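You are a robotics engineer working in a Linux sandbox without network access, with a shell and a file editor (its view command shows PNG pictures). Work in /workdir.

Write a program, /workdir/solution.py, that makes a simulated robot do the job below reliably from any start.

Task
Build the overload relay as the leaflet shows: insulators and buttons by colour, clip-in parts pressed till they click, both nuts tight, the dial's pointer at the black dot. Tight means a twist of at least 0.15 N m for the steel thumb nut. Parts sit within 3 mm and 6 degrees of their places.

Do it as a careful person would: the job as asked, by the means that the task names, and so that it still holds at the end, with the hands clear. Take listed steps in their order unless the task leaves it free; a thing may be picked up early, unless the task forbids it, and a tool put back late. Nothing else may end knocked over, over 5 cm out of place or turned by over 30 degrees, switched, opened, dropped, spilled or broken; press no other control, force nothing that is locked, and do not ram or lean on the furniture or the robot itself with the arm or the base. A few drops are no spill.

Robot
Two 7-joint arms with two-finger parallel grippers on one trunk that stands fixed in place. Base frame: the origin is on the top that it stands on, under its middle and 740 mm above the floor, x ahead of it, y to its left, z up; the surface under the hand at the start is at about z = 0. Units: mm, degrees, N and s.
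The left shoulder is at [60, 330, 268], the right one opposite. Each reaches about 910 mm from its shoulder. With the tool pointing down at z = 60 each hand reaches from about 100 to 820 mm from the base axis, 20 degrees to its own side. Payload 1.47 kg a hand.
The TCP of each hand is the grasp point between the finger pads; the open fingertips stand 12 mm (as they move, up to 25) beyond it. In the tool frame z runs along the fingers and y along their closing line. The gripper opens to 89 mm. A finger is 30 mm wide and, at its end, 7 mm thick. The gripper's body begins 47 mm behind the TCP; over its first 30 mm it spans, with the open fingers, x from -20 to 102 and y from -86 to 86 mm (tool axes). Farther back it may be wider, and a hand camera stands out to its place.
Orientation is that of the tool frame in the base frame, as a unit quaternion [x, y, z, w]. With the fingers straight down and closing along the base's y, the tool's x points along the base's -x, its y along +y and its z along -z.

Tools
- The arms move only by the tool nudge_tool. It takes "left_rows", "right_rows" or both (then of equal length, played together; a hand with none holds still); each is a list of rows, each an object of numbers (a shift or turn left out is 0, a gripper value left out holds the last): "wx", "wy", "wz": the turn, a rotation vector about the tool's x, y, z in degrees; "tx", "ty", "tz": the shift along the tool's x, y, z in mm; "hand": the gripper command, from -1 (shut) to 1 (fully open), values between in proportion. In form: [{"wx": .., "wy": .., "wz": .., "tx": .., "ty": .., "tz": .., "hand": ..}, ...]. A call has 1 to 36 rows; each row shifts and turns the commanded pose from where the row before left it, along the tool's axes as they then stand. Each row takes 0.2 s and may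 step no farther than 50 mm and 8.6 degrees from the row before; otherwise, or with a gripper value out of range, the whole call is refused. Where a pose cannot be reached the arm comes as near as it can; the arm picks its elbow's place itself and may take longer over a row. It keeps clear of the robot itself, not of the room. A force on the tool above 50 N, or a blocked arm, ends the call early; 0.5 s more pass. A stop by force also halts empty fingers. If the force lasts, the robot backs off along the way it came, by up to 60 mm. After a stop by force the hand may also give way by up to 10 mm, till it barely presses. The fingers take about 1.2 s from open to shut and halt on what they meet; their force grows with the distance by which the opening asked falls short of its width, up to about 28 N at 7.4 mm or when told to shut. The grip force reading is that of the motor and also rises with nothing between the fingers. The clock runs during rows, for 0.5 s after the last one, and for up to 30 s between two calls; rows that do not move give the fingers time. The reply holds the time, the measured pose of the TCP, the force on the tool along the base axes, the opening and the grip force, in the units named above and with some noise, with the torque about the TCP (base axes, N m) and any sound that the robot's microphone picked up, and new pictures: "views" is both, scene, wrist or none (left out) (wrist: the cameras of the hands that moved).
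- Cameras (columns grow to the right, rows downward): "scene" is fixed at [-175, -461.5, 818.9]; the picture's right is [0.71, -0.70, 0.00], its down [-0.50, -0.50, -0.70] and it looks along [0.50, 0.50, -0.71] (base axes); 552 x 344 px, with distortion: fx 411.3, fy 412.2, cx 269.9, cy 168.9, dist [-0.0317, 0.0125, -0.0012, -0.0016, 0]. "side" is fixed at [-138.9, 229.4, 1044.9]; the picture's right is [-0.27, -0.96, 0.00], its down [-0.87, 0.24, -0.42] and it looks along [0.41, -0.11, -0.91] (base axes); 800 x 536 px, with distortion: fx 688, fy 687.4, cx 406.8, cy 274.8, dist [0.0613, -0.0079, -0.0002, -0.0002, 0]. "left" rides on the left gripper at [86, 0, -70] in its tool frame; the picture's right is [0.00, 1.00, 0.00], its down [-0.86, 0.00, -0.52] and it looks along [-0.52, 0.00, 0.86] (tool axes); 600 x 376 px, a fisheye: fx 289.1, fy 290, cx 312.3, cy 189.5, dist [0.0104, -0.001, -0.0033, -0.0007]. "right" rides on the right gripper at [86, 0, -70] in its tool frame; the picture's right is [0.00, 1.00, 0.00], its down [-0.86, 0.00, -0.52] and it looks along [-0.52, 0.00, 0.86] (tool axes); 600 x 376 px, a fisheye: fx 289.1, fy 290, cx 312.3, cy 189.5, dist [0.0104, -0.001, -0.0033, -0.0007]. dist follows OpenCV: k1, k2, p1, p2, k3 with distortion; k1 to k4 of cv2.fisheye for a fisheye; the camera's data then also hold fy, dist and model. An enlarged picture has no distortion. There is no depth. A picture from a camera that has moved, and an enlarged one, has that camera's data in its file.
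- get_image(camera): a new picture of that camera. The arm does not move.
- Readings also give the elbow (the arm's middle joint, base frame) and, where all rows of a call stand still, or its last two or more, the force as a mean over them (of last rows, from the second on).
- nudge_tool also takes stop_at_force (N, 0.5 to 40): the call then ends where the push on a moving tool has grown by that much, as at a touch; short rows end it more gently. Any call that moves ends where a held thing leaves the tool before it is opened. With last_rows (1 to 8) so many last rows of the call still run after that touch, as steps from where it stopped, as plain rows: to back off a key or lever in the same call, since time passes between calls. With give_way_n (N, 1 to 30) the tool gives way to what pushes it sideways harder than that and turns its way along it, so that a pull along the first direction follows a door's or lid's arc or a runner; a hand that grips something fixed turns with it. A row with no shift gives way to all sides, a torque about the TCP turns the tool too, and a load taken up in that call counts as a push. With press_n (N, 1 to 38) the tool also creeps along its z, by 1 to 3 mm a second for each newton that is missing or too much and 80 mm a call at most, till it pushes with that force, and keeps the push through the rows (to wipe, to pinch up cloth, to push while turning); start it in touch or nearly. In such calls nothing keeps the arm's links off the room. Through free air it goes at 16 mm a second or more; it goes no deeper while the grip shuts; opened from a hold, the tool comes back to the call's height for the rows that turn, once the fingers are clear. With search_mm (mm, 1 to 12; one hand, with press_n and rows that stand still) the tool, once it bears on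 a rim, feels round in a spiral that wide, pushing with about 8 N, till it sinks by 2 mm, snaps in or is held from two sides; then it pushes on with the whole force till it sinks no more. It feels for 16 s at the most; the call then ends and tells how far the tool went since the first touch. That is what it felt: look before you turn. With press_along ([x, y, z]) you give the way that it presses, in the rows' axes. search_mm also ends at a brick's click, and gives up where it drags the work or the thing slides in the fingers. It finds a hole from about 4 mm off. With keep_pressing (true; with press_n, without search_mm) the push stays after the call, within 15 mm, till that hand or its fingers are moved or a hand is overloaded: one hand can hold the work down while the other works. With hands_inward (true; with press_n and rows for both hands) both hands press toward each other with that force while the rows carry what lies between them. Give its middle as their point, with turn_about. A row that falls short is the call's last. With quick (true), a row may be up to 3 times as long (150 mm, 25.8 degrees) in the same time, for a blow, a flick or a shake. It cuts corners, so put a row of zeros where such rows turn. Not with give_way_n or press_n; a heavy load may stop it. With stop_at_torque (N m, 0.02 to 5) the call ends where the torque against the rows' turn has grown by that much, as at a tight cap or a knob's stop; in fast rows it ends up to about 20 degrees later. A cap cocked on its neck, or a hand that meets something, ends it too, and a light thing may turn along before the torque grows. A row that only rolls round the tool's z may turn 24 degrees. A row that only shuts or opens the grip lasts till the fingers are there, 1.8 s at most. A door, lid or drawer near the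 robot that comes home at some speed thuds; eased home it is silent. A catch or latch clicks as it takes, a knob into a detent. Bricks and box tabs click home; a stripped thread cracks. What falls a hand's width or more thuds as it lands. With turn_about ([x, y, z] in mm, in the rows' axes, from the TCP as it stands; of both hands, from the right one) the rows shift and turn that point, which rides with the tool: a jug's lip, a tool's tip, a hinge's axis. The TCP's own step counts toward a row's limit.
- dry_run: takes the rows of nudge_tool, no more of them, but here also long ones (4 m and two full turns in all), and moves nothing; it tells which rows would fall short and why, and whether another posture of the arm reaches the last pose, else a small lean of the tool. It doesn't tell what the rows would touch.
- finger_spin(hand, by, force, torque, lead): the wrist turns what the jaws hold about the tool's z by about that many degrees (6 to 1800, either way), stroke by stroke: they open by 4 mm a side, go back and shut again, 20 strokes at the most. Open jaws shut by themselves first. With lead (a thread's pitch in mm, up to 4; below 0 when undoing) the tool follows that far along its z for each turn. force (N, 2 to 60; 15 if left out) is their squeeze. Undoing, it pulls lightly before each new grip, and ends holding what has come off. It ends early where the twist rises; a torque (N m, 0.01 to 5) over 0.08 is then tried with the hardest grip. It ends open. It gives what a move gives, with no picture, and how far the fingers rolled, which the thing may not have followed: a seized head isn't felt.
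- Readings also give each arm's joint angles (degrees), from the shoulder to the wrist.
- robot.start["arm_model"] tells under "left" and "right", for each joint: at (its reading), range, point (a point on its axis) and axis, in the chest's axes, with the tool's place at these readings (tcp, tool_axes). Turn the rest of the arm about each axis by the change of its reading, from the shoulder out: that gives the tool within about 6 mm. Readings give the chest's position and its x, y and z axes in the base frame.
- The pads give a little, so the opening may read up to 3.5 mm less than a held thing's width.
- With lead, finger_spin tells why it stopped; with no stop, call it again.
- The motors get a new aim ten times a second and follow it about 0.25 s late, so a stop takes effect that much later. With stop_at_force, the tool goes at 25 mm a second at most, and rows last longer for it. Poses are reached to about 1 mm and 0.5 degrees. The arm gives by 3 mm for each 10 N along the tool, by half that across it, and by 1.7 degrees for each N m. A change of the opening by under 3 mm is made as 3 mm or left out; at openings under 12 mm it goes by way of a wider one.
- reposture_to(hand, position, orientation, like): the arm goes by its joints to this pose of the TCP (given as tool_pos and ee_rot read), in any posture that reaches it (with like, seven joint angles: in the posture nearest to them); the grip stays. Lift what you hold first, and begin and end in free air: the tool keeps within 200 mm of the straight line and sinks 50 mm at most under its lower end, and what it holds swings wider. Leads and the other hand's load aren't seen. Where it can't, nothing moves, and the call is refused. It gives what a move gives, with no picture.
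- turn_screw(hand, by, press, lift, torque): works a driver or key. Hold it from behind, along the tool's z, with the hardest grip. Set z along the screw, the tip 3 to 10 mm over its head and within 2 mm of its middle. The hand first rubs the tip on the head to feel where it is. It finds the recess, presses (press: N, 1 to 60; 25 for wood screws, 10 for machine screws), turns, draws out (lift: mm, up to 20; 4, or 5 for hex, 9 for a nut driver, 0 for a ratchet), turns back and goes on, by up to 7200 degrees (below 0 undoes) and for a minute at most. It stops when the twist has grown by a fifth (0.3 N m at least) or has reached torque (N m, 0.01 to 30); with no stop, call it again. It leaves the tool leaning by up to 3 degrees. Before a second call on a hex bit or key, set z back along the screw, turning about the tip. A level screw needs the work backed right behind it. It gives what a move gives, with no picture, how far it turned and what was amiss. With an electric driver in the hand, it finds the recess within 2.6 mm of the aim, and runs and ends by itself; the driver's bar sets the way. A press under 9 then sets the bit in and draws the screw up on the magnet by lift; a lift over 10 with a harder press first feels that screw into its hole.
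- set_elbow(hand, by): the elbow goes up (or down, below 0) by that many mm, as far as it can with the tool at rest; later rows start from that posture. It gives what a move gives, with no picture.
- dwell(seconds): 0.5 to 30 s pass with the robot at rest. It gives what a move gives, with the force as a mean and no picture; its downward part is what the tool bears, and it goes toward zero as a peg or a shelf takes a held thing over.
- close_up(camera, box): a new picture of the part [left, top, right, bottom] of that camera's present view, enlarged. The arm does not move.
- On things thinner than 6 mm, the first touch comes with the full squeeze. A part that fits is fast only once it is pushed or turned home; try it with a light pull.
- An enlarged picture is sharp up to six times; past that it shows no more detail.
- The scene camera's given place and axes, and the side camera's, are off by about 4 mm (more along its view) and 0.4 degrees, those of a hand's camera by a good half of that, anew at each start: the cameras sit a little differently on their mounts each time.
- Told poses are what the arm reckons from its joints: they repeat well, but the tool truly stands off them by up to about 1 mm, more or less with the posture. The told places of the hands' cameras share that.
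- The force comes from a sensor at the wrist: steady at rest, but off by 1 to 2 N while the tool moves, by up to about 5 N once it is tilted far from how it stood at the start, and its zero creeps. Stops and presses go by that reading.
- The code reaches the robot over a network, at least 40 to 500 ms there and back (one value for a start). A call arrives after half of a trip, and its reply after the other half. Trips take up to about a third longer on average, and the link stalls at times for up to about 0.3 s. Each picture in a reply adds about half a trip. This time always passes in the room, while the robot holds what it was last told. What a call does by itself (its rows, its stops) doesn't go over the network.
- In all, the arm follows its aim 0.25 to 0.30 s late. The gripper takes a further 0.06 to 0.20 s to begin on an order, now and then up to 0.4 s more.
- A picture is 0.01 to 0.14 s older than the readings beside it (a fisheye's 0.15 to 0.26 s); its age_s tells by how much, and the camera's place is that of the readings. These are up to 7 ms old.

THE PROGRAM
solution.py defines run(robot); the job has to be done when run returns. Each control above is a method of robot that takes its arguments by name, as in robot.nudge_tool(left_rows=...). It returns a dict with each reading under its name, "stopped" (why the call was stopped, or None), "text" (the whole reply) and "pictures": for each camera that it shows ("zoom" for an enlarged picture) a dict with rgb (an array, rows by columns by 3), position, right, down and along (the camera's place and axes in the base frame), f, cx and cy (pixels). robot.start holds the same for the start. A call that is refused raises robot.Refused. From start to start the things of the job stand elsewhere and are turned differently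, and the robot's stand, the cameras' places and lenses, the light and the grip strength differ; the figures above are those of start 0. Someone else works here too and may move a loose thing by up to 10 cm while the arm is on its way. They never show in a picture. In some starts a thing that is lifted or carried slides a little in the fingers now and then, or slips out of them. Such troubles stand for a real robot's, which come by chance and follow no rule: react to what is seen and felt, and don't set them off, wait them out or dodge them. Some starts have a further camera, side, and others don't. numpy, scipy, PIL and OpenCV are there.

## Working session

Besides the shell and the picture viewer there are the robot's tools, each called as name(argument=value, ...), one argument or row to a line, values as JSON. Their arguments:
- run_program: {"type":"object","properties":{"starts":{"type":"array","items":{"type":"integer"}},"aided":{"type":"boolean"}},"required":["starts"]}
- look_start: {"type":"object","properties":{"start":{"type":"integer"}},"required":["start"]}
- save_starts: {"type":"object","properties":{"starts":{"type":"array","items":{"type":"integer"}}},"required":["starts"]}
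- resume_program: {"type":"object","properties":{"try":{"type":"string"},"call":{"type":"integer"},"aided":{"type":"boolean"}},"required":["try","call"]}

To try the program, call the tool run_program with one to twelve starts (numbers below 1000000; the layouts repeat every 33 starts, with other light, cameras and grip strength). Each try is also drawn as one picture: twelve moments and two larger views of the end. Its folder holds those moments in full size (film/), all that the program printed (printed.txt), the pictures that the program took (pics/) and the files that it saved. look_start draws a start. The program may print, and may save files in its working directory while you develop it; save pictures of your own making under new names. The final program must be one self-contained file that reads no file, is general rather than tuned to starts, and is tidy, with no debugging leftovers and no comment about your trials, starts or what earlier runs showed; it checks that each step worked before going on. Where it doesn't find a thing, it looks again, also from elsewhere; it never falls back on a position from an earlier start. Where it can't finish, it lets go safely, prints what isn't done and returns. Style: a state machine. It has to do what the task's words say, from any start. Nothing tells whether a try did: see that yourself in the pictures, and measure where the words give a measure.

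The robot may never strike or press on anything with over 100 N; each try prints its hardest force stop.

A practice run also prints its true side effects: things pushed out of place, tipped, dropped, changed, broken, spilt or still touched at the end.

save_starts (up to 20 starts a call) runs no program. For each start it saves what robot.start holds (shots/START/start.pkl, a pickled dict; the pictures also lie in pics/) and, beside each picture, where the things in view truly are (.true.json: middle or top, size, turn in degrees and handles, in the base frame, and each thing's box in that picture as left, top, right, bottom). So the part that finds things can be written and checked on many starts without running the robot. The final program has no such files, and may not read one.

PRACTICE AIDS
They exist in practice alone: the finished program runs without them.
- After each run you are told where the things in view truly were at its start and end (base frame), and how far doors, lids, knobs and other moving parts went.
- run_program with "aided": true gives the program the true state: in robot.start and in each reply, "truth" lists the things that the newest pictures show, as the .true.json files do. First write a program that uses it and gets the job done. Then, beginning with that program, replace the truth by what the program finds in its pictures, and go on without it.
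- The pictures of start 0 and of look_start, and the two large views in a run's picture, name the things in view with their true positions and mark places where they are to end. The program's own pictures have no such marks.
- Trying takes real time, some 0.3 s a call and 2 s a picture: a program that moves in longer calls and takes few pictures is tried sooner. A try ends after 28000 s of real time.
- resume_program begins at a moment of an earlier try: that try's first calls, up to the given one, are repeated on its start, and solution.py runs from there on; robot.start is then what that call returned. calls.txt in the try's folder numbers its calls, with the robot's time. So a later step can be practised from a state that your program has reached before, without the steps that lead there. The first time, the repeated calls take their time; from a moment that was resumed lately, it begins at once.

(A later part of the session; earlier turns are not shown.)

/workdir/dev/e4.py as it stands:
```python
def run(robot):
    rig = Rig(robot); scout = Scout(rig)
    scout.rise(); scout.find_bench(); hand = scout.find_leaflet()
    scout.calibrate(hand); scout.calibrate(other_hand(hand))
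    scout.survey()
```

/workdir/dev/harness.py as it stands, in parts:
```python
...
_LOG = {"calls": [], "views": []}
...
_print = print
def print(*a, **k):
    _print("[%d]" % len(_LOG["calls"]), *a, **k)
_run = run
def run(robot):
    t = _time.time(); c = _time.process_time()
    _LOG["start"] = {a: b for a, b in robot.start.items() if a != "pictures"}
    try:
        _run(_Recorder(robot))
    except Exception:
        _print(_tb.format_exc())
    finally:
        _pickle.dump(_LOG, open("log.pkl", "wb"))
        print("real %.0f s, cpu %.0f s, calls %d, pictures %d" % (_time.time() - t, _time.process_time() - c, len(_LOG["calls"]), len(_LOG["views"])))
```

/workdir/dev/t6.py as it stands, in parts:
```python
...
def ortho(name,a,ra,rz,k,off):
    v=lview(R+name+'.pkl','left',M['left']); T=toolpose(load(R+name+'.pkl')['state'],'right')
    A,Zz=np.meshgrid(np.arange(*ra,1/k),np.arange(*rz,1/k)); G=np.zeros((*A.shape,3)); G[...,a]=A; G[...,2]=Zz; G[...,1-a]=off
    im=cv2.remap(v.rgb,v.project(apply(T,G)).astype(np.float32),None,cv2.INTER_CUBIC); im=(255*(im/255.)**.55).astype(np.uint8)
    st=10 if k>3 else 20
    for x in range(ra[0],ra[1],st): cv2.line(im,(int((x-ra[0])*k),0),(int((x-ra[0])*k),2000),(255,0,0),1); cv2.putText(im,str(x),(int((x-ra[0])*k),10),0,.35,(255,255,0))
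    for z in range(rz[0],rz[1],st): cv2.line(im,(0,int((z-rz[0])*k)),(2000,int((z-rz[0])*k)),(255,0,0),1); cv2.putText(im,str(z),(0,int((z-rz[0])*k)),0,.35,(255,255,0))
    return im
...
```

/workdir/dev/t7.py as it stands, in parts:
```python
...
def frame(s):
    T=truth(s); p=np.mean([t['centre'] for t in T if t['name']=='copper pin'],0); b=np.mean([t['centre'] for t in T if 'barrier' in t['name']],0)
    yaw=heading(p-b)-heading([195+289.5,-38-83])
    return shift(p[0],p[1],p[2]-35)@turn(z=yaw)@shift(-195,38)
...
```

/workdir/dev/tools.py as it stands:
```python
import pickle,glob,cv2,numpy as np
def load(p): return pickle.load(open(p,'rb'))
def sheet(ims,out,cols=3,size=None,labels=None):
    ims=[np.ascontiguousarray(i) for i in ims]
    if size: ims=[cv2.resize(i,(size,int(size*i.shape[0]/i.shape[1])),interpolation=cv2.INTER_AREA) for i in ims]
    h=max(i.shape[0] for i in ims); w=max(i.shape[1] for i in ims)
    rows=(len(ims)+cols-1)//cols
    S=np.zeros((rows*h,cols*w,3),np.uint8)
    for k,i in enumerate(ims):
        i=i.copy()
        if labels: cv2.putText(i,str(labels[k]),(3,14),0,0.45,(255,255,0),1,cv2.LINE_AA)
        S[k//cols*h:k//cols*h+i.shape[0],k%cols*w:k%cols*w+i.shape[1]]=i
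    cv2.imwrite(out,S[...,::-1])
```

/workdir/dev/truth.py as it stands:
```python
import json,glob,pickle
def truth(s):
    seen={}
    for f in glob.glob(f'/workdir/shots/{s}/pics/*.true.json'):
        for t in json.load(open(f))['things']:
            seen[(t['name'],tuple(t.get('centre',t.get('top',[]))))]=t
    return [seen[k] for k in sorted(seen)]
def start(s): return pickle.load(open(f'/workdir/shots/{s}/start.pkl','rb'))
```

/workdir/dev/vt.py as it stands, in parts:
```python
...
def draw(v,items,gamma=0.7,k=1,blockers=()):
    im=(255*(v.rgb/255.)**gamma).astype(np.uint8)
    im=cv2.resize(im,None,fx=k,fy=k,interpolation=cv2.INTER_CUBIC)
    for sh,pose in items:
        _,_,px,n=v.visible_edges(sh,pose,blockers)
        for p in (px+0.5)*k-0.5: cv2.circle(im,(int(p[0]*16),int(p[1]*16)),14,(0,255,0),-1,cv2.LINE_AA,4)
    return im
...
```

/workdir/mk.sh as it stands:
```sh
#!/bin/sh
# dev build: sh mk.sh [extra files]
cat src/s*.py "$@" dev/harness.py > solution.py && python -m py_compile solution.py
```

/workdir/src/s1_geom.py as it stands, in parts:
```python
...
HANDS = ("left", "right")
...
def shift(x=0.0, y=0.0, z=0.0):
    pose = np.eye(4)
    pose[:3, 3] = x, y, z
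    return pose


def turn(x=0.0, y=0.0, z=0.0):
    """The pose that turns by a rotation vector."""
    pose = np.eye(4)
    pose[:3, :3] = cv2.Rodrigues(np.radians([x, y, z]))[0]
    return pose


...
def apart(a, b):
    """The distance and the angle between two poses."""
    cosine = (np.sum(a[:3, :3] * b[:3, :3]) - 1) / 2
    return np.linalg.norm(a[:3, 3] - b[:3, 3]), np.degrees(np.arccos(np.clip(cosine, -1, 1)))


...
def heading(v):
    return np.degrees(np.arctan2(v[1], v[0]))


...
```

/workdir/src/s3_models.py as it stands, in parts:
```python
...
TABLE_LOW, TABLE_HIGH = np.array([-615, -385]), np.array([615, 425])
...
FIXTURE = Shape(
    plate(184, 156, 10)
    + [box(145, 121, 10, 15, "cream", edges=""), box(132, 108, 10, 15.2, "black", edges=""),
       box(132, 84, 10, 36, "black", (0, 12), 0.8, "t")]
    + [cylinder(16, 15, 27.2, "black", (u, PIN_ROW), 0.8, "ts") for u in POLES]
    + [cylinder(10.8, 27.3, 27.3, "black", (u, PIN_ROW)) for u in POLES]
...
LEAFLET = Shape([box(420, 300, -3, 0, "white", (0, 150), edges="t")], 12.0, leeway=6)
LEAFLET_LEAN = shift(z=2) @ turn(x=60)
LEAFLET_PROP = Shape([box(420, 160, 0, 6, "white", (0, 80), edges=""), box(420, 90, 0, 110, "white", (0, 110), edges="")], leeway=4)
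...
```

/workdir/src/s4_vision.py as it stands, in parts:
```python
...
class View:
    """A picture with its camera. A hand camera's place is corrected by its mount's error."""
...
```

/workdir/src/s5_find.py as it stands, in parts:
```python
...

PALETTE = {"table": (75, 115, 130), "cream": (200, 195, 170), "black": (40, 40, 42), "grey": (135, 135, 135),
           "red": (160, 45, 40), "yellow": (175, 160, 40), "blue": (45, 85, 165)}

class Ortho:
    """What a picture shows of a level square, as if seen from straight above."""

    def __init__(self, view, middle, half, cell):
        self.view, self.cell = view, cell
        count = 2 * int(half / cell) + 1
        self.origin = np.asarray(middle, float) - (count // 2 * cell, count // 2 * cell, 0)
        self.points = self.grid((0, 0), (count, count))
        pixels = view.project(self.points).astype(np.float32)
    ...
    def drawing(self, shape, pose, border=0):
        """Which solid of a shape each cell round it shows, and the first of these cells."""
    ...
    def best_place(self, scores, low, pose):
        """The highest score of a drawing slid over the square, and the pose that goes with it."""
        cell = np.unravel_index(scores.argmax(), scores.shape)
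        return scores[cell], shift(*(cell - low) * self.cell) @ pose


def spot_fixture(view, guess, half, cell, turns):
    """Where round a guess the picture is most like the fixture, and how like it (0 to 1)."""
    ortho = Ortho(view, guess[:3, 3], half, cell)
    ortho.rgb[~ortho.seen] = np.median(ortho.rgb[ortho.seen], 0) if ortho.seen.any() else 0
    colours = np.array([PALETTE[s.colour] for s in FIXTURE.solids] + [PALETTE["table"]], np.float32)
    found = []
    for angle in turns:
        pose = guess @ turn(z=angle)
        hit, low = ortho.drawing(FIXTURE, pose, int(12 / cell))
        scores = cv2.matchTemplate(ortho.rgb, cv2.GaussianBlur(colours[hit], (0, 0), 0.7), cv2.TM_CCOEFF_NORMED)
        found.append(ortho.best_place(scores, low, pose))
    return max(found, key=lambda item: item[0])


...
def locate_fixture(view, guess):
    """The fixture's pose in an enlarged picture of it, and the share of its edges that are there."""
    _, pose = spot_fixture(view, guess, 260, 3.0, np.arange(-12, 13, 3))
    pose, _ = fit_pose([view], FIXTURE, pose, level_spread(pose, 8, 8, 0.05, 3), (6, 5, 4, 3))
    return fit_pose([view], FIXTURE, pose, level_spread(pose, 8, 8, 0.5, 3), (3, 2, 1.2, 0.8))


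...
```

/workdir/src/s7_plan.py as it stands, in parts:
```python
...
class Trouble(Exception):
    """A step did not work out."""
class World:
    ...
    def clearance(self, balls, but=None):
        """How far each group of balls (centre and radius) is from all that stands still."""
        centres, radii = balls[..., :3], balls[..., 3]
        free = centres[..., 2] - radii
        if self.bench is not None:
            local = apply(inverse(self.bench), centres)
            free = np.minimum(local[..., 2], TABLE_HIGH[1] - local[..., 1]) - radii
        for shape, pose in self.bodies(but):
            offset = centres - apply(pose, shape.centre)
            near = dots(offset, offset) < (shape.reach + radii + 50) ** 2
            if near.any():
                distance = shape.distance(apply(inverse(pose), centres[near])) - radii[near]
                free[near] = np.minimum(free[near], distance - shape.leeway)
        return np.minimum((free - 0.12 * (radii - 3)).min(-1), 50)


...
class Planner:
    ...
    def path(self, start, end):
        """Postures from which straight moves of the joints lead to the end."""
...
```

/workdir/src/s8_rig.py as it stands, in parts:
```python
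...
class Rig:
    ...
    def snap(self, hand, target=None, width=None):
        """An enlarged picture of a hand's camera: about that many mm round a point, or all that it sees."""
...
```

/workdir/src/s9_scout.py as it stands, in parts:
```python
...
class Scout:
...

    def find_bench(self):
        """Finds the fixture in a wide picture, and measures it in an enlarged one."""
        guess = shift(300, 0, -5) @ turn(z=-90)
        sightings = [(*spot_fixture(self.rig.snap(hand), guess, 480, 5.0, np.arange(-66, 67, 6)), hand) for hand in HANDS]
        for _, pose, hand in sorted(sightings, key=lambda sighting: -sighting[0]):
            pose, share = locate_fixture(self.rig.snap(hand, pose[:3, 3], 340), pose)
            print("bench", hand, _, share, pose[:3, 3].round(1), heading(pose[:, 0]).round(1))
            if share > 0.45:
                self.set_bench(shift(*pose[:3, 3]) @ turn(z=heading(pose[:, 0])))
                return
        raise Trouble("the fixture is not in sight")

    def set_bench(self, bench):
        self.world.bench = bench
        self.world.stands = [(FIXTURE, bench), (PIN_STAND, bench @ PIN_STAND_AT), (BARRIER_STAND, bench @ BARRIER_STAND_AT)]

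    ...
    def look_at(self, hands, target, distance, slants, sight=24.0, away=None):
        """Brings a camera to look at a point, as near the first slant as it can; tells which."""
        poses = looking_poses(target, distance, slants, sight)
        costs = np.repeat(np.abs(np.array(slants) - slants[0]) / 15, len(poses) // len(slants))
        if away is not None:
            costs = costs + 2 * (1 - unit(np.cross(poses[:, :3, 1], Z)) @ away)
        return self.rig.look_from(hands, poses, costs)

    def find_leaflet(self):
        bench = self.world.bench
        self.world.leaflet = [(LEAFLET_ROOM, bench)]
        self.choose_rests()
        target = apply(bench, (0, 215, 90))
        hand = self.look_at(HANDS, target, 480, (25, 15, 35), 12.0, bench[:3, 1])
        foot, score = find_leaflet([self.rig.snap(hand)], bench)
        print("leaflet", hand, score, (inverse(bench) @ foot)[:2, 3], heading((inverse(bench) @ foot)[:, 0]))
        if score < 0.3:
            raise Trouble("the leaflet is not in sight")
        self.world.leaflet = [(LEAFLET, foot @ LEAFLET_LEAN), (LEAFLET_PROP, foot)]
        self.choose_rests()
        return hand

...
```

run_program(
  starts=[1],
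  aided=true,
)

```text
start 1: the program ran to its end; ended at 85 s after 65 calls; force stops 0; side effects: none; picture: runs/007_start1/film.png
truly, at the start (base frame, mm): red insulator middle [120.0, -226.0, 5.0], turned 72.0 degrees; yellow insulator middle [194.0, -323.0, 5.0], turned -121.0 degrees; blue insulator middle [121.0, -154.0, 5.0], turned -161.0 degrees; red phase barrier middle [379.0, 242.0, 18.0], turned -88.0 degrees; red phase barrier middle [380.0, 198.0, 18.0], turned -88.0 degrees; white trip bar middle [435.0, 89.0, -3.0], turned -56.0 degrees; grey relay cover middle [485.0, -419.0, 13.0], turned -115.0 degrees; bimetal heater middle [166.0, 66.0, 2.0], turned 113.0 degrees; copper pin middle [275.0, -225.0, 28.0], turned -88.0 degrees; bimetal heater middle [410.0, -140.0, 2.0], turned -77.0 degrees; copper pin middle [277.0, -269.0, 28.0], turned -88.0 degrees; bimetal heater middle [121.0, -109.0, 2.0], turned -56.0 degrees; copper pin middle [278.0, -313.0, 28.0], turned -88.0 degrees; grey contact block middle [501.0, 297.0, 5.0], turned 28.0 degrees; steel thumb nut middle [191.0, -475.0, 0.0], turned -131.0 degrees; steel thumb nut middle [365.0, -354.0, 0.0], turned -53.0 degrees
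truly, at the end (base frame, mm): red insulator middle [120.0, -226.0, 5.0], turned 72.0 degrees; yellow insulator middle [194.0, -323.0, 5.0], turned -121.0 degrees; blue insulator middle [121.0, -154.0, 5.0], turned -161.0 degrees; red phase barrier middle [379.0, 242.0, 18.0], turned -88.0 degrees; red phase barrier middle [380.0, 198.0, 18.0], turned -88.0 degrees; white trip bar middle [435.0, 89.0, -3.0], turned -56.0 degrees; grey relay cover middle [485.0, -419.0, 13.0], turned -115.0 degrees; bimetal heater middle [166.0, 66.0, 2.0], turned 113.0 degrees; copper pin middle [275.0, -225.0, 28.0], turned -88.0 degrees; bimetal heater middle [410.0, -140.0, 2.0], turned -77.0 degrees; copper pin middle [277.0, -269.0, 28.0], turned -88.0 degrees; bimetal heater middle [121.0, -109.0, 2.0], turned -56.0 degrees; copper pin middle [278.0, -313.0, 28.0], turned -88.0 degrees; grey contact block middle [501.0, 297.0, 5.0], turned 28.0 degrees; steel thumb nut middle [191.0, -475.0, 0.0], turned -131.0 degrees; steel thumb nut middle [365.0, -354.0, 0.0], turned -53.0 degrees
[5] bench left 0.83825463 0.31375414 [352.8 -69.8  -5.7] -87.9
[6] bench right 0.7762981 0.8146297 [304.9 -71.4 -13.8] -87.7
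[10] leaflet left 0.8528723303951992 [ -0. 200.] 1.1872819987881061e-16
[13]   calib view 0.87936723 [0.3 4.  8.4] [  51.   -4.    9.  133.   -2.   45. -158.]
[16]   calib view 0.86353046 [0.  3.9 7.9] [  45.   16.    5.  106.   12.   69. -136.]
[19]   calib view 0.88602966 [0.3 3.  8. ] [ 63.  -3.  12. 136. -31.  45. -83.]
[22]   calib view 0.8118872 [0.8 2.2 8.2] [ 60.  11.   2. 113.  -5.  61. -35.]
[22] calib left [-0.79 -0.25  0.9   0.04  0.23  0.42] [308.22 -72.46  -6.89] [ -0.02  -0.03 -88.28]
[28]   calib view 0.90420294 [ 1.1  0.1 -6.8] [ 51. -12.   1. 138.  -5.  58. -46.]
[31]   calib view 0.9044369 [-1.  -3.5 -6.7] [  41.   -1.   -4.  127.   11.   68. -149.]
[34]   calib view 0.92207706 [-0.3  2.5 -6.5] [ 66. -33.   1. 162. -30.  45. -93.]
[37]   calib view 0.88810533 [ 0.2 -2.7 -7.3] [ 36. -23.   3. 150.   8.  51. 114.]
[37] calib right [-0.    0.41 -8.29  0.07 -0.02  0.87] [307.1  -73.17  -5.64] [ -0.1   -0.09 -88.51]
[65] real 58 s, cpu 7 s, calls 65, pictures 21
```

```bash
cd /workdir/dev && cat >> vt.py <<'EOF'
import os,json
def rundir(r):
    return r if os.path.isdir(str(r)) else glob.glob('/workdir/runs/%03d_*'%int(r))[0]
def rlog(r):
    d=rundir(r); L=load(d+'/log.pkl'); L['dir']=d; L['s']=int(d.split('start')[-1].split('_')[0]); fs=sorted(glob.glob(d+'/pics/*_zoom.png'),key=lambda f:int(os.path.basename(f).split('_')[0]))
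    for m,f in zip(L['views'],fs[-len(L['views']):]): m['file']=f
    return L
def rview(m):
    p=dict(m['pic']); p['rgb']=cv2.imread(m['file'])[...,::-1].copy()
    v=View(p,m['tool'],m['gap'],m['mount']); v.arm_balls=m['balls']; v.hand=m['hand']; return v
EOF
ls ../runs/007_start1/pics | tr '\n' ' '; du -sh ../runs/007_start1; df -h /workdir | tail -1; python -c "
from vt import *
L=rlog(7)
sheet([rview(m).rgb for m in L['views']],'/tmp/a.png',6,330,[str(m['call'])+m['hand'] for m in L['views']])
import collections
T=collections.defaultdict(list)
for c in L['calls']: T[c[0]].append(c[3])
print({k:(len(v),np.mean(v)) for k,v in T.items()})
print(L['calls'][12][2])
print(L['calls'][11][2]['text'])
"
```

```text
000_left.json 000_left.png 000_right.json 000_right.png 000_scene.json 000_scene.png 000_side.json 000_side.png 003_zoom.json 003_zoom.png 004_zoom.json 004_zoom.png 005_zoom.json 005_zoom.png 006_zoom.json 006_zoom.png 011_zoom.json 011_zoom.png 015_zoom.json 015_zoom.png 018_zoom.json 018_zoom.png 022_zoom.json 022_zoom.png 025_zoom.json 025_zoom.png 033_zoom.json 033_zoom.png 037_zoom.json 037_zoom.png 040_zoom.json 040_zoom.png 044_zoom.json 044_zoom.png 050_zoom.json 050_zoom.png 054_zoom.json 054_zoom.png 057_zoom.json 057_zoom.png 061_zoom.json 061_zoom.png 067_zoom.json 067_zoom.png 071_zoom.json 071_zoom.png 074_zoom.json 074_zoom.png 078_zoom.json 078_zoom.png 15M	../runs/007_start1
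/dev/vda        252G  1.8G   80G   3% /
{'nudge_tool': (1, np.float64(0.8315255641937256)), 'dwell': (18, np.float64(0.4912262757619222)), 'close_up': (21, np.float64(0.6225093319302514)), 'reposture_to': (25, np.float64(1.1578983783721923))}
{'stopped': None, 'text': '1.78 times; it has an f, cx and cy of its own', '1.78 times; it has an f, cx and cy of its own': '', 'truth': [{'name': 'red insulator', 'centre': [120.0, -226.0, 5.0], 'size': [13.0, 12.0, 24.0], 'yaw': 72.0, 'tilt': 0, 'foot_top_z': [-7.0, 17.0]}, {'name': 'yellow insulator', 'centre': [194.0, -323.0, 5.0], 'size': [13.0, 12.0, 24.0], 'yaw': -121.0, 'tilt': 0, 'foot_top_z': [-7.0, 17.0]}, {'name': 'blue insulator', 'centre': [121.0, -154.0, 5.0], 'size': [13.0, 12.0, 24.0], 'yaw': -161.0, 'tilt': 0, 'foot_top_z': [-7.0, 17.0]}, {'name': 'red phase barrier', 'centre': [379.0, 242.0, 18.0], 'size': [3.0, 40.0, 34.0], 'yaw': -88.0, 'tilt': 0, 'foot_top_z': [1.0, 35.0]}, {'name': 'red phase barrier', 'centre': [380.0, 198.0, 18.0], 'size': [3.0, 40.0, 34.0], 'yaw': -88.0, 'tilt': 0, 'foot_top_z': [1.0, 35.0]}, {'name': 'white trip bar', 'centre': [435.0, 89.0, -3.0], 'size': [104.0, 20.0, 8.0], 'yaw': -56.0, 'tilt': 0, 'foot_top_z': [-7.0, 1.0]}, {'name': 'grey relay cover', 'centre': [485.0, -419.0, 13.0], 'size': [132.0, 84.0, 39.0], 'yaw': -115.0, 'tilt': 0, 'foot_top_z': [-7.0, 32.0]}, {'name': 'bimetal heater', 'centre': [166.0, 66.0, 2.0], 'size': [24.0, 20.0, 44.0], 'yaw': 113.0, 'tilt': 95, 'foot_top_z': [-9.0, 14.0]}, {'name': 'copper pin', 'centre': [275.0, -225.0, 28.0], 'size': [13.0, 13.0, 54.0], 'yaw': -88.0, 'tilt': 0, 'foot_top_z': [1.0, 55.0]}, {'name': 'bimetal heater', 'centre': [410.0, -140.0, 2.0], 'size': [24.0, 20.0, 44.0], 'yaw': -77.0, 'tilt': 95, 'foot_top_z': [-9.0, 14.0]}, {'name':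 'copper pin', 'centre': [277.0, -269.0, 28.0], 'size': [13.0, 13.0, 54.0], 'yaw': -88.0, 'tilt': 0, 'foot_top_z': [1.0, 55.0]}, {'name': 'bimetal heater', 'centre': [121.0, -109.0, 2.0], 'size': [24.0, 20.0, 44.0], 'yaw': -56.0, 'tilt': 95, 'foot_top_z': [-9.0, 14.0]}, {'name': 'copper pin', 'centre': [278.0, -313.0, 28.0], 'size': [13.0, 13.0, 54.0], 'yaw': -88.0, 'tilt': 0, 'foot_top_z': [1.0, 55.0]}, {'name': 'grey contact block', 'centre': [501.0, 297.0, 5.0], 'size': [76.0, 24.0, 59.0], 'yaw': 28.0, 'tilt': 90, 'foot_top_z': [-7.0, 17.0]}, {'name': 'steel thumb nut', 'centre': [191.0, -475.0, 0.0], 'size': [22.0, 21.0, 12.0], 'yaw': -131.0, 'tilt': 0, 'foot_top_z': [-7.0, 6.0]}, {'name': 'steel thumb nut', 'centre': [365.0, -354.0, 0.0], 'size': [22.0, 21.0, 12.0], 'yaw': -53.0, 'tilt': 0, 'foot_top_z': [-7.0, 6.0]}]}
time_s: 13.6
left_tool_pos: [286.2, -55.8, 166.4]
left_ee_rot: [0.342, 0.938, -0.018, 0.049]
left_force: [0.1, 0.0, -0.1]
left_mean force: [0.12, 0.0, -0.19]
left_torque: [-0.01, 0.01, 0.01]
left_finger_gap: 88.7
left_finger_force: 0.1
left_joint angles: [51.1, -3.5, 9.3, 133.2, -2.1, 44.8, -158.2]
left_elbow: [75.2, 299.2, 564.0]
right_tool_pos: [191.1, -557.2, 386.0]
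right_ee_rot: [0.866, -0.501, -0.002, 0.001]
right_force: [0.1, -0.2, -0.3]
right_mean force: [0.01, 0.07, -0.13]
right_torque: [0.02, 0.01, 0.0]
right_finger_gap: 88.7
right_finger_force: 0.1
right_joint angles: [-57.4, -39.9, -1.5, 125.0, -1.1, 95.1, 1.5]
right_elbow: [-21.0, -206.0, 526.0]
chest position: [-0.1, 0.0, 268.0]
chest axes: [[1.0, 0.0, 0.0], [0.0, 1.0, 0.0], [0.0, 0.0, 1.0]]
```

View /tmp/a.png

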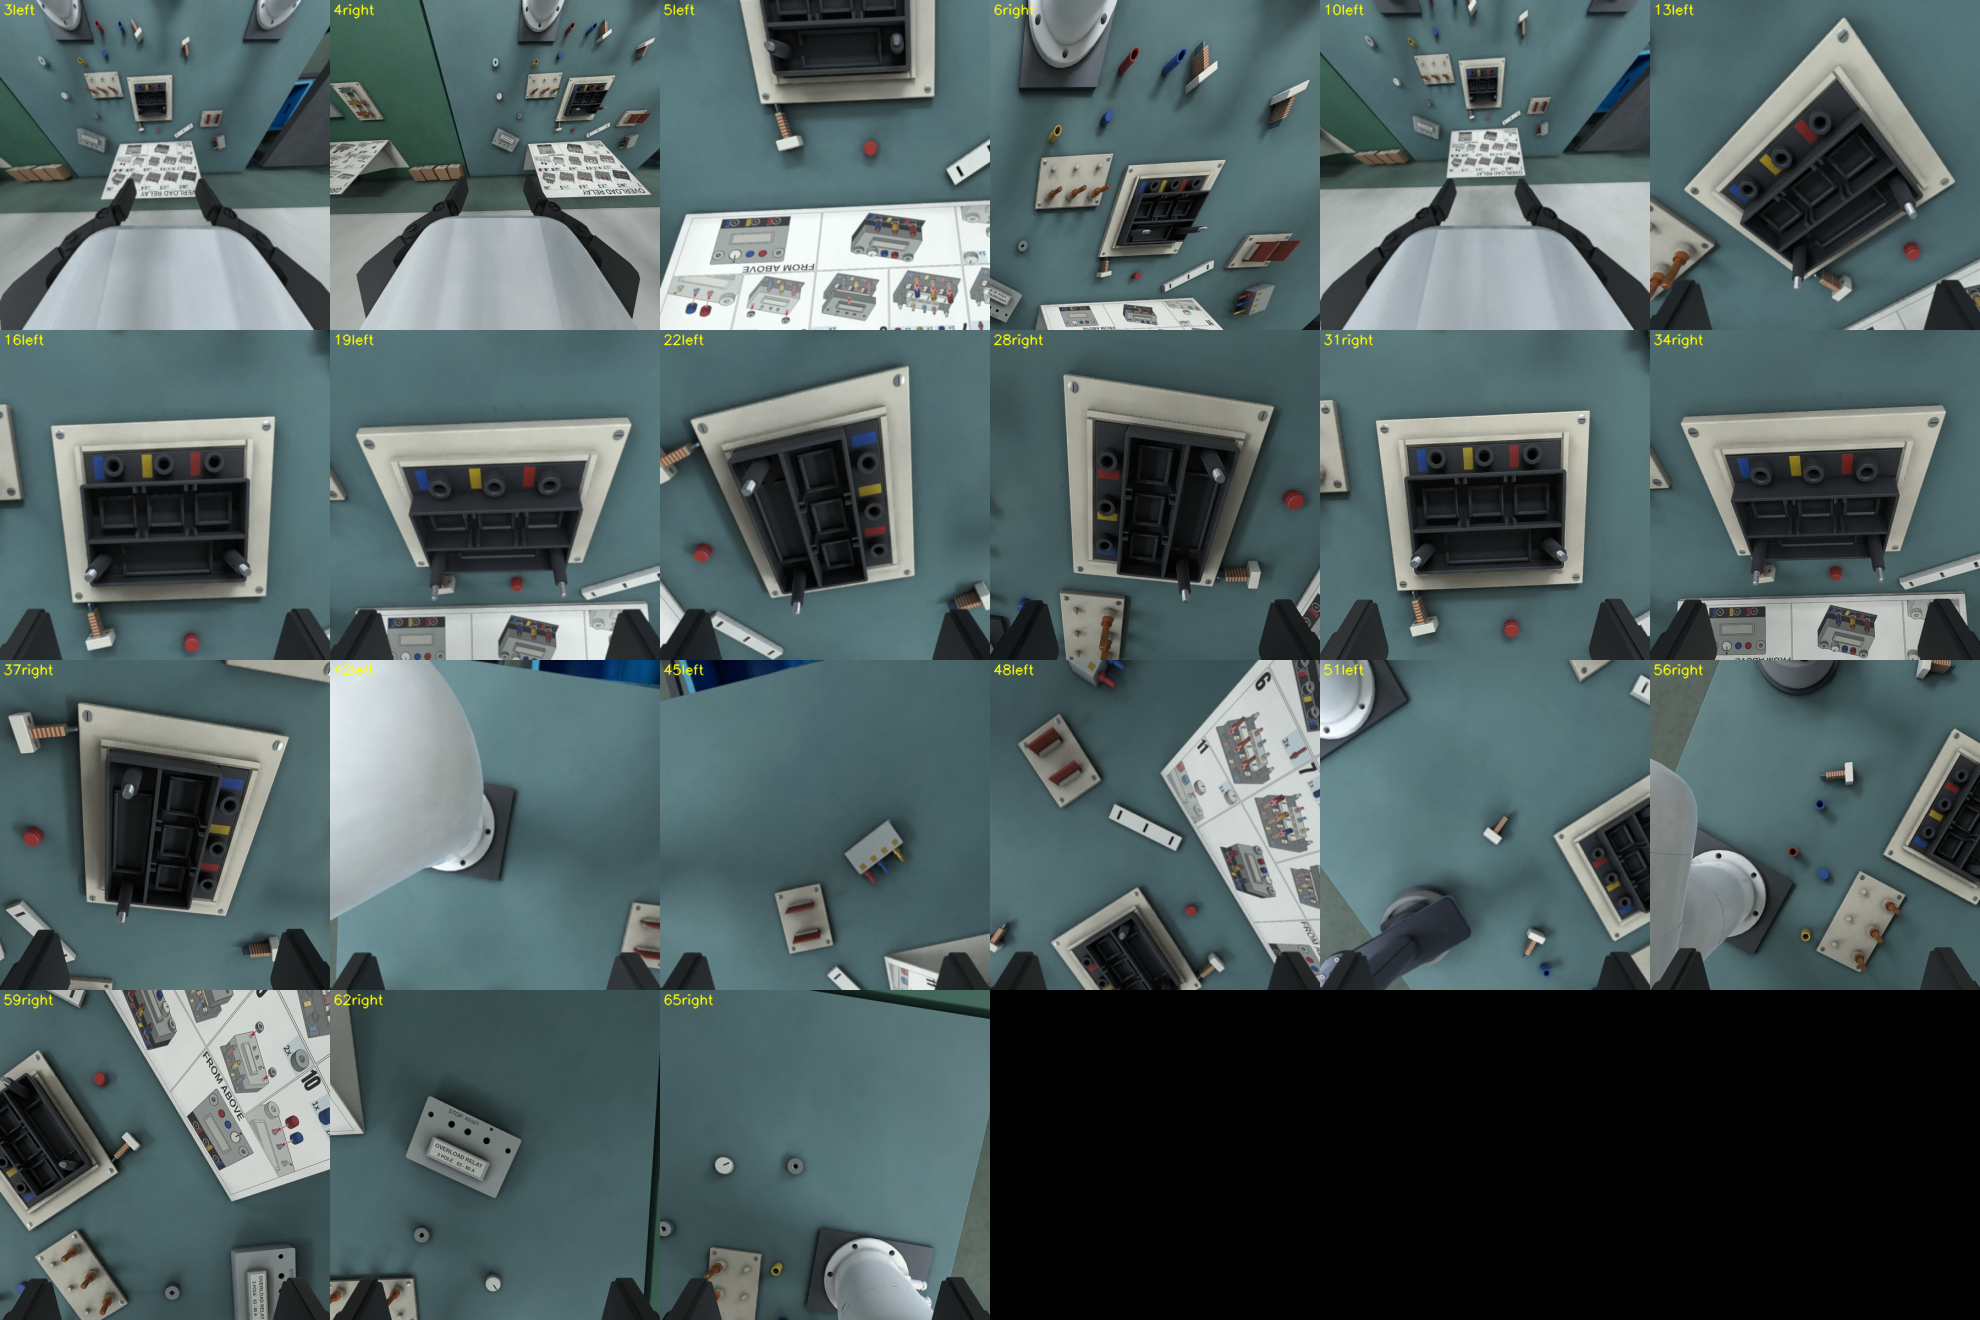

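```bash
cd /workdir && python - <<'EOF'
p='src/s9_scout.py'; s=open(p).read()
a=s.index('    def find_bench('); b=s.index('    def set_bench(')
s=s[:a]+'''    def find_bench(self):
        """Finds the fixture in the wide pictures of both hands."""
        guess = shift(300, 0, -5) @ turn(z=-90)
        sightings = []
        for hand in HANDS:
            view = self.rig.snap(hand)
            _, pose = spot_fixture(view, guess, 480, 5.0, np.arange(-66, 67, 6))
            sightings.append(spot_fixture(view, pose, 260, 3.0, np.arange(-8, 9)))
        score, pose = max(sightings, key=lambda sighting: sighting[0])
        print("bench", [s[0] for s in sightings], pose[:3, 3].round(1), heading(pose[:, 0]).round(1))
        if score < 0.65:
            raise Trouble("the fixture is not in sight")
        self.set_bench(pose)

'''+s[b:]
s=s.replace("[(LEAFLET, foot @ LEAFLET_LEAN), (LEAFLET_PROP, foot)]","[(LEAFLET, side @ LEAFLET_LEAN) for side in (foot, foot @ shift(y=300) @ turn(z=180))]")
s=s.replace("costs + 2 * (1","costs + 4 * (1")
open(p,'w').write(s)
p='src/s3_models.py'; s=open(p).read()
import re
s=re.sub(r'LEAFLET_PROP = .*\n','',s)
open(p,'w').write(s)
p='src/s7_plan.py'; s=open(p).read()
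s=s.replace('''            free = np.minimum(local[..., 2], TABLE_HIGH[1] - local[..., 1]) - radii
''','''            neighbours = np.maximum(TABLE_HIGH[0] + 40 - np.abs(local[..., 0]), local[..., 2] - 320)
            free = np.min([local[..., 2], TABLE_HIGH[1] - local[..., 1], neighbours], 0) - radii
''')
open(p,'w').write(s)
EOF
sh mk.sh dev/e4.py
```

```text
(no output)
```

run_program(
  starts=[23,3,4,20],
  aided=true,
)

```text
start 23: the program ran to its end; ended at 4 s after 4 calls; force stops 0; side effects: none; picture: runs/008_start23/film.png
truly, at the start (base frame, mm): red insulator middle [440.0, -312.0, 9.0], turned 39.0 degrees; yellow insulator middle [331.0, -406.0, 9.0], turned 108.0 degrees; blue insulator middle [454.0, -145.0, 9.0], turned 10.0 degrees; red phase barrier middle [129.0, 157.0, 22.0], turned -49.0 degrees; red phase barrier middle [157.0, 124.0, 22.0], turned -49.0 degrees; white trip bar middle [-64.0, -68.0, 1.0], turned -45.0 degrees; grey relay cover middle [491.0, -252.0, 16.0], turned -50.0 degrees; bimetal heater middle [416.0, -75.0, 6.0], turned 146.0 degrees; copper pin middle [338.0, -273.0, 32.0], turned -49.0 degrees; bimetal heater middle [156.0, 29.0, 6.0], turned 106.0 degrees; copper pin middle [367.0, -306.0, 32.0], turned -49.0 degrees; bimetal heater middle [68.0, 54.0, 6.0], turned -58.0 degrees; copper pin middle [396.0, -340.0, 32.0], turned -49.0 degrees; grey contact block middle [85.0, -139.0, 9.0], turned 175.0 degrees; steel thumb nut middle [455.0, -356.0, 3.0], turned -48.0 degrees; steel thumb nut middle [364.0, -510.0, 3.0], turned 42.0 degrees
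truly, at the end (base frame, mm): red insulator middle [440.0, -312.0, 9.0], turned 39.0 degrees; yellow insulator middle [331.0, -406.0, 9.0], turned 108.0 degrees; blue insulator middle [454.0, -145.0, 9.0], turned 10.0 degrees; red phase barrier middle [129.0, 157.0, 22.0], turned -49.0 degrees; red phase barrier middle [157.0, 124.0, 22.0], turned -49.0 degrees; white trip bar middle [-64.0, -68.0, 1.0], turned -45.0 degrees; grey relay cover middle [491.0, -252.0, 16.0], turned -50.0 degrees; bimetal heater middle [416.0, -75.0, 6.0], turned 146.0 degrees; copper pin middle [338.0, -273.0, 32.0], turned -49.0 degrees; bimetal heater middle [156.0, 29.0, 6.0], turned 106.0 degrees; copper pin middle [367.0, -306.0, 32.0], turned -49.0 degrees; bimetal heater middle [68.0, 54.0, 6.0], turned -58.0 degrees; copper pin middle [396.0, -340.0, 32.0], turned -49.0 degrees; grey contact block middle [85.0, -139.0, 9.0], turned 175.0 degrees; steel thumb nut middle [455.0, -356.0, 3.0], turned -48.0 degrees; steel thumb nut middle [364.0, -510.0, 3.0], turned 42.0 degrees
[4] bench [np.float32(0.49540368), np.float32(0.5760845)] [ 265. -136.   -5.] -49.0
Traceback (most recent call last):
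  File "solution.py", line 1104, in run
    _run(_Recorder(robot))
    ~~~~^^^^^^^^^^^^^^^^^^
  File "solution.py", line 1066, in run
    scout.rise(); scout.find_bench(); hand = scout.find_leaflet()
                  ~~~~~~~~~~~~~~~~^^
  File "solution.py", line 1004, in find_bench
    raise Trouble("the fixture is not in sight")
<run_path>.Trouble: the fixture is not in sight

[4] real 4 s, cpu 1 s, calls 4, pictures 2

start 3: the program ran to its end; ended at 103 s after 66 calls; force stops 0; side effects: none; picture: runs/008_start3/film.png
truly, at the start (base frame, mm): red insulator middle [263.0, -360.0, 7.0], turned 140.0 degrees; yellow insulator middle [254.0, -446.0, 7.0], turned 165.0 degrees; blue insulator middle [242.0, -282.0, 7.0], turned 99.0 degrees; red phase barrier middle [302.0, 154.0, 20.0], turned -86.0 degrees; red phase barrier middle [305.0, 110.0, 20.0], turned -86.0 degrees; white trip bar middle [61.0, -172.0, -1.0], turned -98.0 degrees; grey relay cover middle [333.0, -359.0, 14.0], turned 96.0 degrees; bimetal heater middle [171.0, -283.0, 4.0], turned 67.0 degrees; copper pin middle [211.0, -315.0, 30.0], turned -86.0 degrees; bimetal heater middle [359.0, 105.0, 4.0], turned -134.0 degrees; copper pin middle [214.0, -359.0, 30.0], turned -86.0 degrees; bimetal heater middle [379.0, -40.0, 4.0], turned -119.0 degrees; copper pin middle [216.0, -403.0, 30.0], turned -86.0 degrees; grey contact block middle [252.0, 2.0, 7.0], turned 151.0 degrees; steel thumb nut middle [161.0, -514.0, 1.0], turned -169.0 degrees; steel thumb nut middle [206.0, -473.0, 1.0], turned 98.0 degrees
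truly, at the end (base frame, mm): red insulator middle [263.0, -360.0, 7.0], turned 140.0 degrees; yellow insulator middle [254.0, -446.0, 7.0], turned 165.0 degrees; blue insulator middle [242.0, -282.0, 7.0], turned 99.0 degrees; red phase barrier middle [302.0, 154.0, 20.0], turned -86.0 degrees; red phase barrier middle [305.0, 110.0, 20.0], turned -86.0 degrees; white trip bar middle [61.0, -172.0, -1.0], turned -98.0 degrees; grey relay cover middle [333.0, -359.0, 14.0], turned 96.0 degrees; bimetal heater middle [171.0, -283.0, 4.0], turned 67.0 degrees; copper pin middle [211.0, -315.0, 30.0], turned -86.0 degrees; bimetal heater middle [359.0, 105.0, 4.0], turned -134.0 degrees; copper pin middle [214.0, -359.0, 30.0], turned -86.0 degrees; bimetal heater middle [379.0, -40.0, 4.0], turned -119.0 degrees; copper pin middle [216.0, -403.0, 30.0], turned -86.0 degrees; grey contact block middle [252.0, 2.0, 7.0], turned 151.0 degrees; steel thumb nut middle [161.0, -514.0, 1.0], turned -169.0 degrees; steel thumb nut middle [206.0, -473.0, 1.0], turned 98.0 degrees
[4] bench [np.float32(0.6233337), np.float32(0.67559624)] [ 238. -164.   -5.] -90.0
[8] leaflet left 0.9318239338526044 [ 48. 210.] -2.5
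[11]   calib view 0.814356 [-2.   1.7 -0.4] [ 71.   6.  -4. 120.   5.  49. 144.]
[14]   calib view 0.91463244 [-1.7  0.6  0.2] [  57.   22.    4.   96.   14.   70. -125.]
[18]   calib view 0.2973979 [ -0.4 -34.8  -1.8] [ 72.   2.  16. 134. -46.  42. -77.]
[22]   calib view 0.9199912 [-0.7  0.9  0.3] [ 68.  12.   2. 110.   1.  55. -31.]
[22] calib left [-1.74 -0.38  0.63  0.15  0.18 -0.49] [ 239.27 -162.45   -5.84] [  0.02   0.07 -86.22]
[28]   calib view 0.8357466 [ 1.7  2.8 -0.9] [ 50. -37.   1. 158.  -5.  63. -47.]
[31]   calib view 0.9206249 [-3.1  1.8 -1.6] [  32.  -22.   -2.  147.    9.   70. -153.]
[34]   calib view 0.8837074 [-1.6  3.6 -0.4] [ 80. -48.   1. 168. -24.  67. -68.]
[37]   calib view 0.84684646 [-2.3 -2.2 -0.7] [ 31. -52.   2. 166.   8.  63. 108.]
[37] calib right [ 2.28 -1.24 -1.56  0.08 -0.07  0.47] [ 239.51 -161.87   -5.25] [  0.02   0.04 -86.83]
[66] real 67 s, cpu 6 s, calls 66, pictures 19

start 4: the program ran to its end; ended at 116 s after 65 calls; force stops 0; side effects: none; picture: runs/008_start4/film.png
truly, at the start (base frame, mm): red insulator middle [18.0, -141.0, 7.0], turned -115.0 degrees; yellow insulator middle [59.0, -230.0, 7.0], turned -127.0 degrees; blue insulator middle [118.0, -37.0, 7.0], turned 99.0 degrees; red phase barrier middle [344.0, 307.0, 20.0], turned -96.0 degrees; red phase barrier middle [340.0, 263.0, 20.0], turned -96.0 degrees; white trip bar middle [482.0, 231.0, -1.0], turned 89.0 degrees; grey relay cover middle [272.0, -195.0, 14.0], turned -99.0 degrees; bimetal heater middle [98.0, 12.0, 4.0], turned 81.0 degrees; copper pin middle [179.0, -142.0, 30.0], turned -96.0 degrees; bimetal heater middle [358.0, 114.0, 4.0], turned 31.0 degrees; copper pin middle [175.0, -186.0, 30.0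], turned -96.0 degrees; bimetal heater middle [322.0, -28.0, 4.0], turned -34.0 degrees; copper pin middle [171.0, -230.0, 30.0], turned -96.0 degrees; grey contact block middle [236.0, 173.0, 7.0], turned -82.0 degrees; steel thumb nut middle [188.0, -361.0, 1.0], turned 7.0 degrees; steel thumb nut middle [153.0, -475.0, 1.0], turned 71.0 degrees
truly, at the end (base frame, mm): red insulator middle [18.0, -141.0, 7.0], turned -115.0 degrees; yellow insulator middle [59.0, -230.0, 7.0], turned -127.0 degrees; blue insulator middle [118.0, -37.0, 7.0], turned 99.0 degrees; red phase barrier middle [344.0, 307.0, 20.0], turned -96.0 degrees; red phase barrier middle [340.0, 263.0, 20.0], turned -96.0 degrees; white trip bar middle [482.0, 231.0, -1.0], turned 89.0 degrees; grey relay cover middle [272.0, -195.0, 14.0], turned -99.0 degrees; bimetal heater middle [98.0, 12.0, 4.0], turned 81.0 degrees; copper pin middle [179.0, -142.0, 30.0], turned -96.0 degrees; bimetal heater middle [358.0, 114.0, 4.0], turned 31.0 degrees; copper pin middle [175.0, -186.0, 30.0], turned -96.0 degrees; bimetal heater middle [322.0, -28.0, 4.0], turned -34.0 degrees; copper pin middle [171.0, -230.0, 30.0], turned -96.0 degrees; grey contact block middle [236.0, 173.0, 7.0], turned -82.0 degrees; steel thumb nut middle [188.0, -361.0, 1.0], turned 7.0 degrees; steel thumb nut middle [153.0, -475.0, 1.0], turned 71.0 degrees
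[4] bench [np.float32(0.6937337), np.float32(0.641338)] [238.   5.  -5.] -90.0
[8] leaflet left 0.9890569140529651 [ 96. 180.] -7.499999999999999
[11]   calib view 0.6516725 [ 5.1 -6.9  0.4] [ 52. -22.   4. 149.   8.  49. 132.]
[14]   calib view 0.842304 [ 0.8 -1.9 -1.2] [  53.   -2.   -3.  128.   14.   66. -138.]
[17]   calib view 0.87649846 [ 0.3 -2.6  1.8] [ 80. -10.   4. 141. -26.  58. -61.]
[20]   calib view 0.7586017 [-3.1 -4.5  0.8] [ 69.  -8.  -4. 134.  -4.  59. -32.]
[20] calib left [2.33 1.78 0.08 0.08 0.34 0.57] [232.31   4.5   -5.39] [  0.08   0.02 -96.03]
[26]   calib view 0.7596685 [-3.1 -2.2 -0.8] [ 62.  -5.   2. 131.  -2.  60. -15.]
[29]   calib view 0.89444935 [ 1.5 -2.5  0.7] [  57.   -2.   -6.  128.   14.   65. -136.]
[32]   calib view 0.92371 [ 0.4 -2.9 -1. ] [ 82.  -8.   4. 139. -26.  59. -60.]
[35]   calib view 0.8444694 [0.8 2.6 0.2] [ 54. -21.   5. 148.   8.  49. 133.]
[35] calib right [-1.81  1.02 -0.04 -0.16 -0.18 -0.28] [232.24   5.6   -4.99] [  0.14   0.06 -95.19]
[65] real 73 s, cpu 6 s, calls 65, pictures 19

start 20: the program ran to its end; ended at 93 s after 63 calls; force stops 0; side effects: none; picture: runs/008_start20/film.png
truly, at the start (base frame, mm): red insulator middle [71.0, -158.0, 4.0], turned 73.0 degrees; yellow insulator middle [35.0, -201.0, 4.0], turned -75.0 degrees; blue insulator middle [211.0, -123.0, -2.0], turned 160.0 degrees; red phase barrier middle [349.0, 274.0, 17.0], turned -84.0 degrees; red phase barrier middle [354.0, 230.0, 17.0], turned -84.0 degrees; white trip bar middle [159.0, -156.0, -4.0], turned -168.0 degrees; grey relay cover middle [378.0, -234.0, 12.0], turned -98.0 degrees; bimetal heater middle [123.0, -50.0, 1.0], turned 151.0 degrees; copper pin middle [277.0, -199.0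, 27.0], turned -84.0 degrees; bimetal heater middle [103.0, 72.0, 1.0], turned -95.0 degrees; copper pin middle [281.0, -243.0, 27.0], turned -84.0 degrees; bimetal heater middle [71.0, 244.0, 1.0], turned -142.0 degrees; copper pin middle [286.0, -286.0, 27.0], turned -84.0 degrees; grey contact block middle [255.0, 131.0, 4.0], turned 19.0 degrees; steel thumb nut middle [308.0, -412.0, -2.0], turned -81.0 degrees; steel thumb nut middle [164.0, -459.0, -2.0], turned 19.0 degrees
truly, at the end (base frame, mm): red insulator middle [71.0, -158.0, 4.0], turned 73.0 degrees; yellow insulator middle [35.0, -201.0, 4.0], turned -75.0 degrees; blue insulator middle [211.0, -123.0, -2.0], turned 160.0 degrees; red phase barrier middle [349.0, 274.0, 17.0], turned -84.0 degrees; red phase barrier middle [354.0, 230.0, 17.0], turned -84.0 degrees; white trip bar middle [159.0, -156.0, -4.0], turned -168.0 degrees; grey relay cover middle [378.0, -234.0, 12.0], turned -98.0 degrees; bimetal heater middle [123.0, -50.0, 1.0], turned 151.0 degrees; copper pin middle [277.0, -199.0, 27.0], turned -84.0 degrees; bimetal heater middle [103.0, 72.0, 1.0], turned -95.0 degrees; copper pin middle [281.0, -243.0, 27.0], turned -84.0 degrees; bimetal heater middle [71.0, 244.0, 1.0], turned -142.0 degrees; copper pin middle [286.0, -286.0, 27.0], turned -84.0 degrees; grey contact block middle [255.0, 131.0, 4.0], turned 19.0 degrees; steel thumb nut middle [308.0, -412.0, -2.0], turned -81.0 degrees; steel thumb nut middle [164.0, -459.0, -2.0], turned 19.0 degrees
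[4] bench [np.float32(0.6842201), np.float32(0.6386004)] [297. -42.  -5.] -87.0
[8] leaflet left 0.959440231072163 [ 84. 170.] -1.370151875766019e-20
[11]   calib view 0.755144 [ 0.8  4.  -0.2] [ 50.  -8.   4. 136.   6.  48. 129.]
[14]   calib view 0.88091666 [2.3 1.3 0.7] [  45.   11.    3.  112.   13.   69. -138.]
[17]   calib view 0.9363287 [ 2.6 -0.6 -0.7] [ 70. -10.   5. 142. -31.  46. -84.]
[20]   calib view 0.7976298 [5.6 1.7 0.3] [ 61.   5.   0. 120.  -4.  60. -37.]
[20] calib left [-2.15  1.2   2.89  0.18 -0.08  0.6 ] [299.98 -44.94  -7.4 ] [  0.08  -0.   -84.65]
[26]   calib view 0.7571876 [-3.9 -0.3 -0.5] [ 52.  -8.   2. 135.  -4.  58. -43.]
[29]   calib view 0.8429324 [-1.5 -4.4  1. ] [  47.    1.   -8.  125.   12.   68. -146.]
[32]   calib view 0.91487396 [-1.3 -3.8 -1.7] [ 69. -27.   1. 158. -30.  45. -89.]
[35]   calib view 0.7470289 [ 4.  -1.4 -0.4] [ 45. -20.  -1. 148.   6.  49. 120.]
[35] calib right [-2.52 -0.3  -0.14 -0.   -0.27  0.4 ] [299.15 -44.88  -7.06] [ -0.     0.01 -84.17]
[63] real 63 s, cpu 6 s, calls 63, pictures 19
```

```bash
cd /workdir && python - <<'EOF'
p='dev/harness.py'; s=open(p).read()
s=s.replace('''    _print("[%d]" % len(_LOG["calls"]), *a, **k)''','''    with open("log.txt", "a") as f: _print("[%d]" % len(_LOG["calls"]), *a, **k, file=f)
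def say(*a):
    print(*a); _print("[%d]" % len(_LOG["calls"]), *a)''')
s=s.replace('_print(_tb.format_exc())','print(_tb.format_exc()); _print(_tb.format_exc()[-300:])')
open(p,'w').write(s)
p='src/s5_find.py'; s=open(p).read()
s=s.replace('''        hit, low = ortho.drawing(FIXTURE, pose, int(12 / cell))
        scores = cv2.matchTemplate(ortho.rgb, cv2.GaussianBlur(colours[hit], (0, 0), 0.7), cv2.TM_CCOEFF_NORMED)
        found.append(ortho.best_place(scores, low, pose))
''','''        hit, low = ortho.drawing(FIXTURE, pose, 2)
        near = cv2.dilate((hit >= 0).astype(np.float32), np.ones((5, 5)))
        drawn = cv2.GaussianBlur(tones[hit], (0, 0), 0.7)
        drawn = (drawn - np.average(drawn, weights=near)) * near
        total, squares, product = (cv2.matchTemplate(a, b, cv2.TM_CCORR)
                                   for a, b in ((tone, near), (tone ** 2, near), (tone, drawn)))
        scatter = np.sqrt(np.maximum(squares - total ** 2 / near.sum(), near.sum()))
        found.append(ortho.best_place(product / scatter / np.linalg.norm(drawn), low, pose))
''')
s=s.replace('''    ortho.rgb[~ortho.seen] = np.median(ortho.rgb[ortho.seen], 0) if ortho.seen.any() else 0
    colours = np.array([PALETTE[s.colour] for s in FIXTURE.solids] + [PALETTE["table"]], np.float32)
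''','''    tone = np.sqrt(np.where(ortho.seen, ortho.rgb[..., 0], REDNESS["table"]))
    tones = np.sqrt(np.array([REDNESS[s.colour] for s in FIXTURE.solids] + [REDNESS["table"]], np.float32))
''')
a=s.index('PALETTE ='); b=s.index('class Ortho')
s=s[:a]+'REDNESS = {"table": 70, "cream": 190, "black": 35, "grey": 125, "red": 150, "yellow": 165, "blue": 45}\n\n\n'+s[b:]
open(p,'w').write(s)
EOF
cd dev && cat > t8.py <<'EOF'
from t7 import *
import sys
ims=[]
for d in sorted(glob.glob('/workdir/runs/'+sys.argv[1])):
    L=rlog(d); F=frame(L['s']%33)
    for m in L['views']:
        v=rview(m)
        if m['by']=='find_bench':
            _,P=spot_fixture(v,shift(300,0,-5)@turn(z=-90),480,5.0,np.arange(-66,67,6))
            sc,P=spot_fixture(v,P,260,3.0,np.arange(-8,9)); print(L['s'],round(_,2),round(sc,2),np.round(apart(P,F),1))
        if m['by']=='calibrate':
            P,sh=locate_fixture(v,m['bench'])
            if sh<0.7: print('  ',m['call'],sh); ims.append(draw(v,[(FIXTURE,P)]))
if ims: sheet(ims,'/tmp/a.png',3,500)
EOF
python t8.py '00[78]*'
```

```text
1 0.87 0.89 [5.  0.1]
1 0.83 0.87 [7.6 0.1]
1 0.62 0.63 [5.1 0.1]
1 0.81 0.85 [7.6 0.1]
20 0.84 0.86 [4.5 0.1]
20 0.81 0.84 [9.7 0.1]
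23 0.72 0.78 [4.1 0.4]
23 0.75 0.84 [4.9 0.4]
3 0.8 0.84 [1.5 0.3]
3 0.81 0.89 [2.1 0.3]
   18 0.257005
4 0.81 0.82 [6.5 0.5]
4 0.8 0.81 [5.7 0.5]
   11 0.6490156
```

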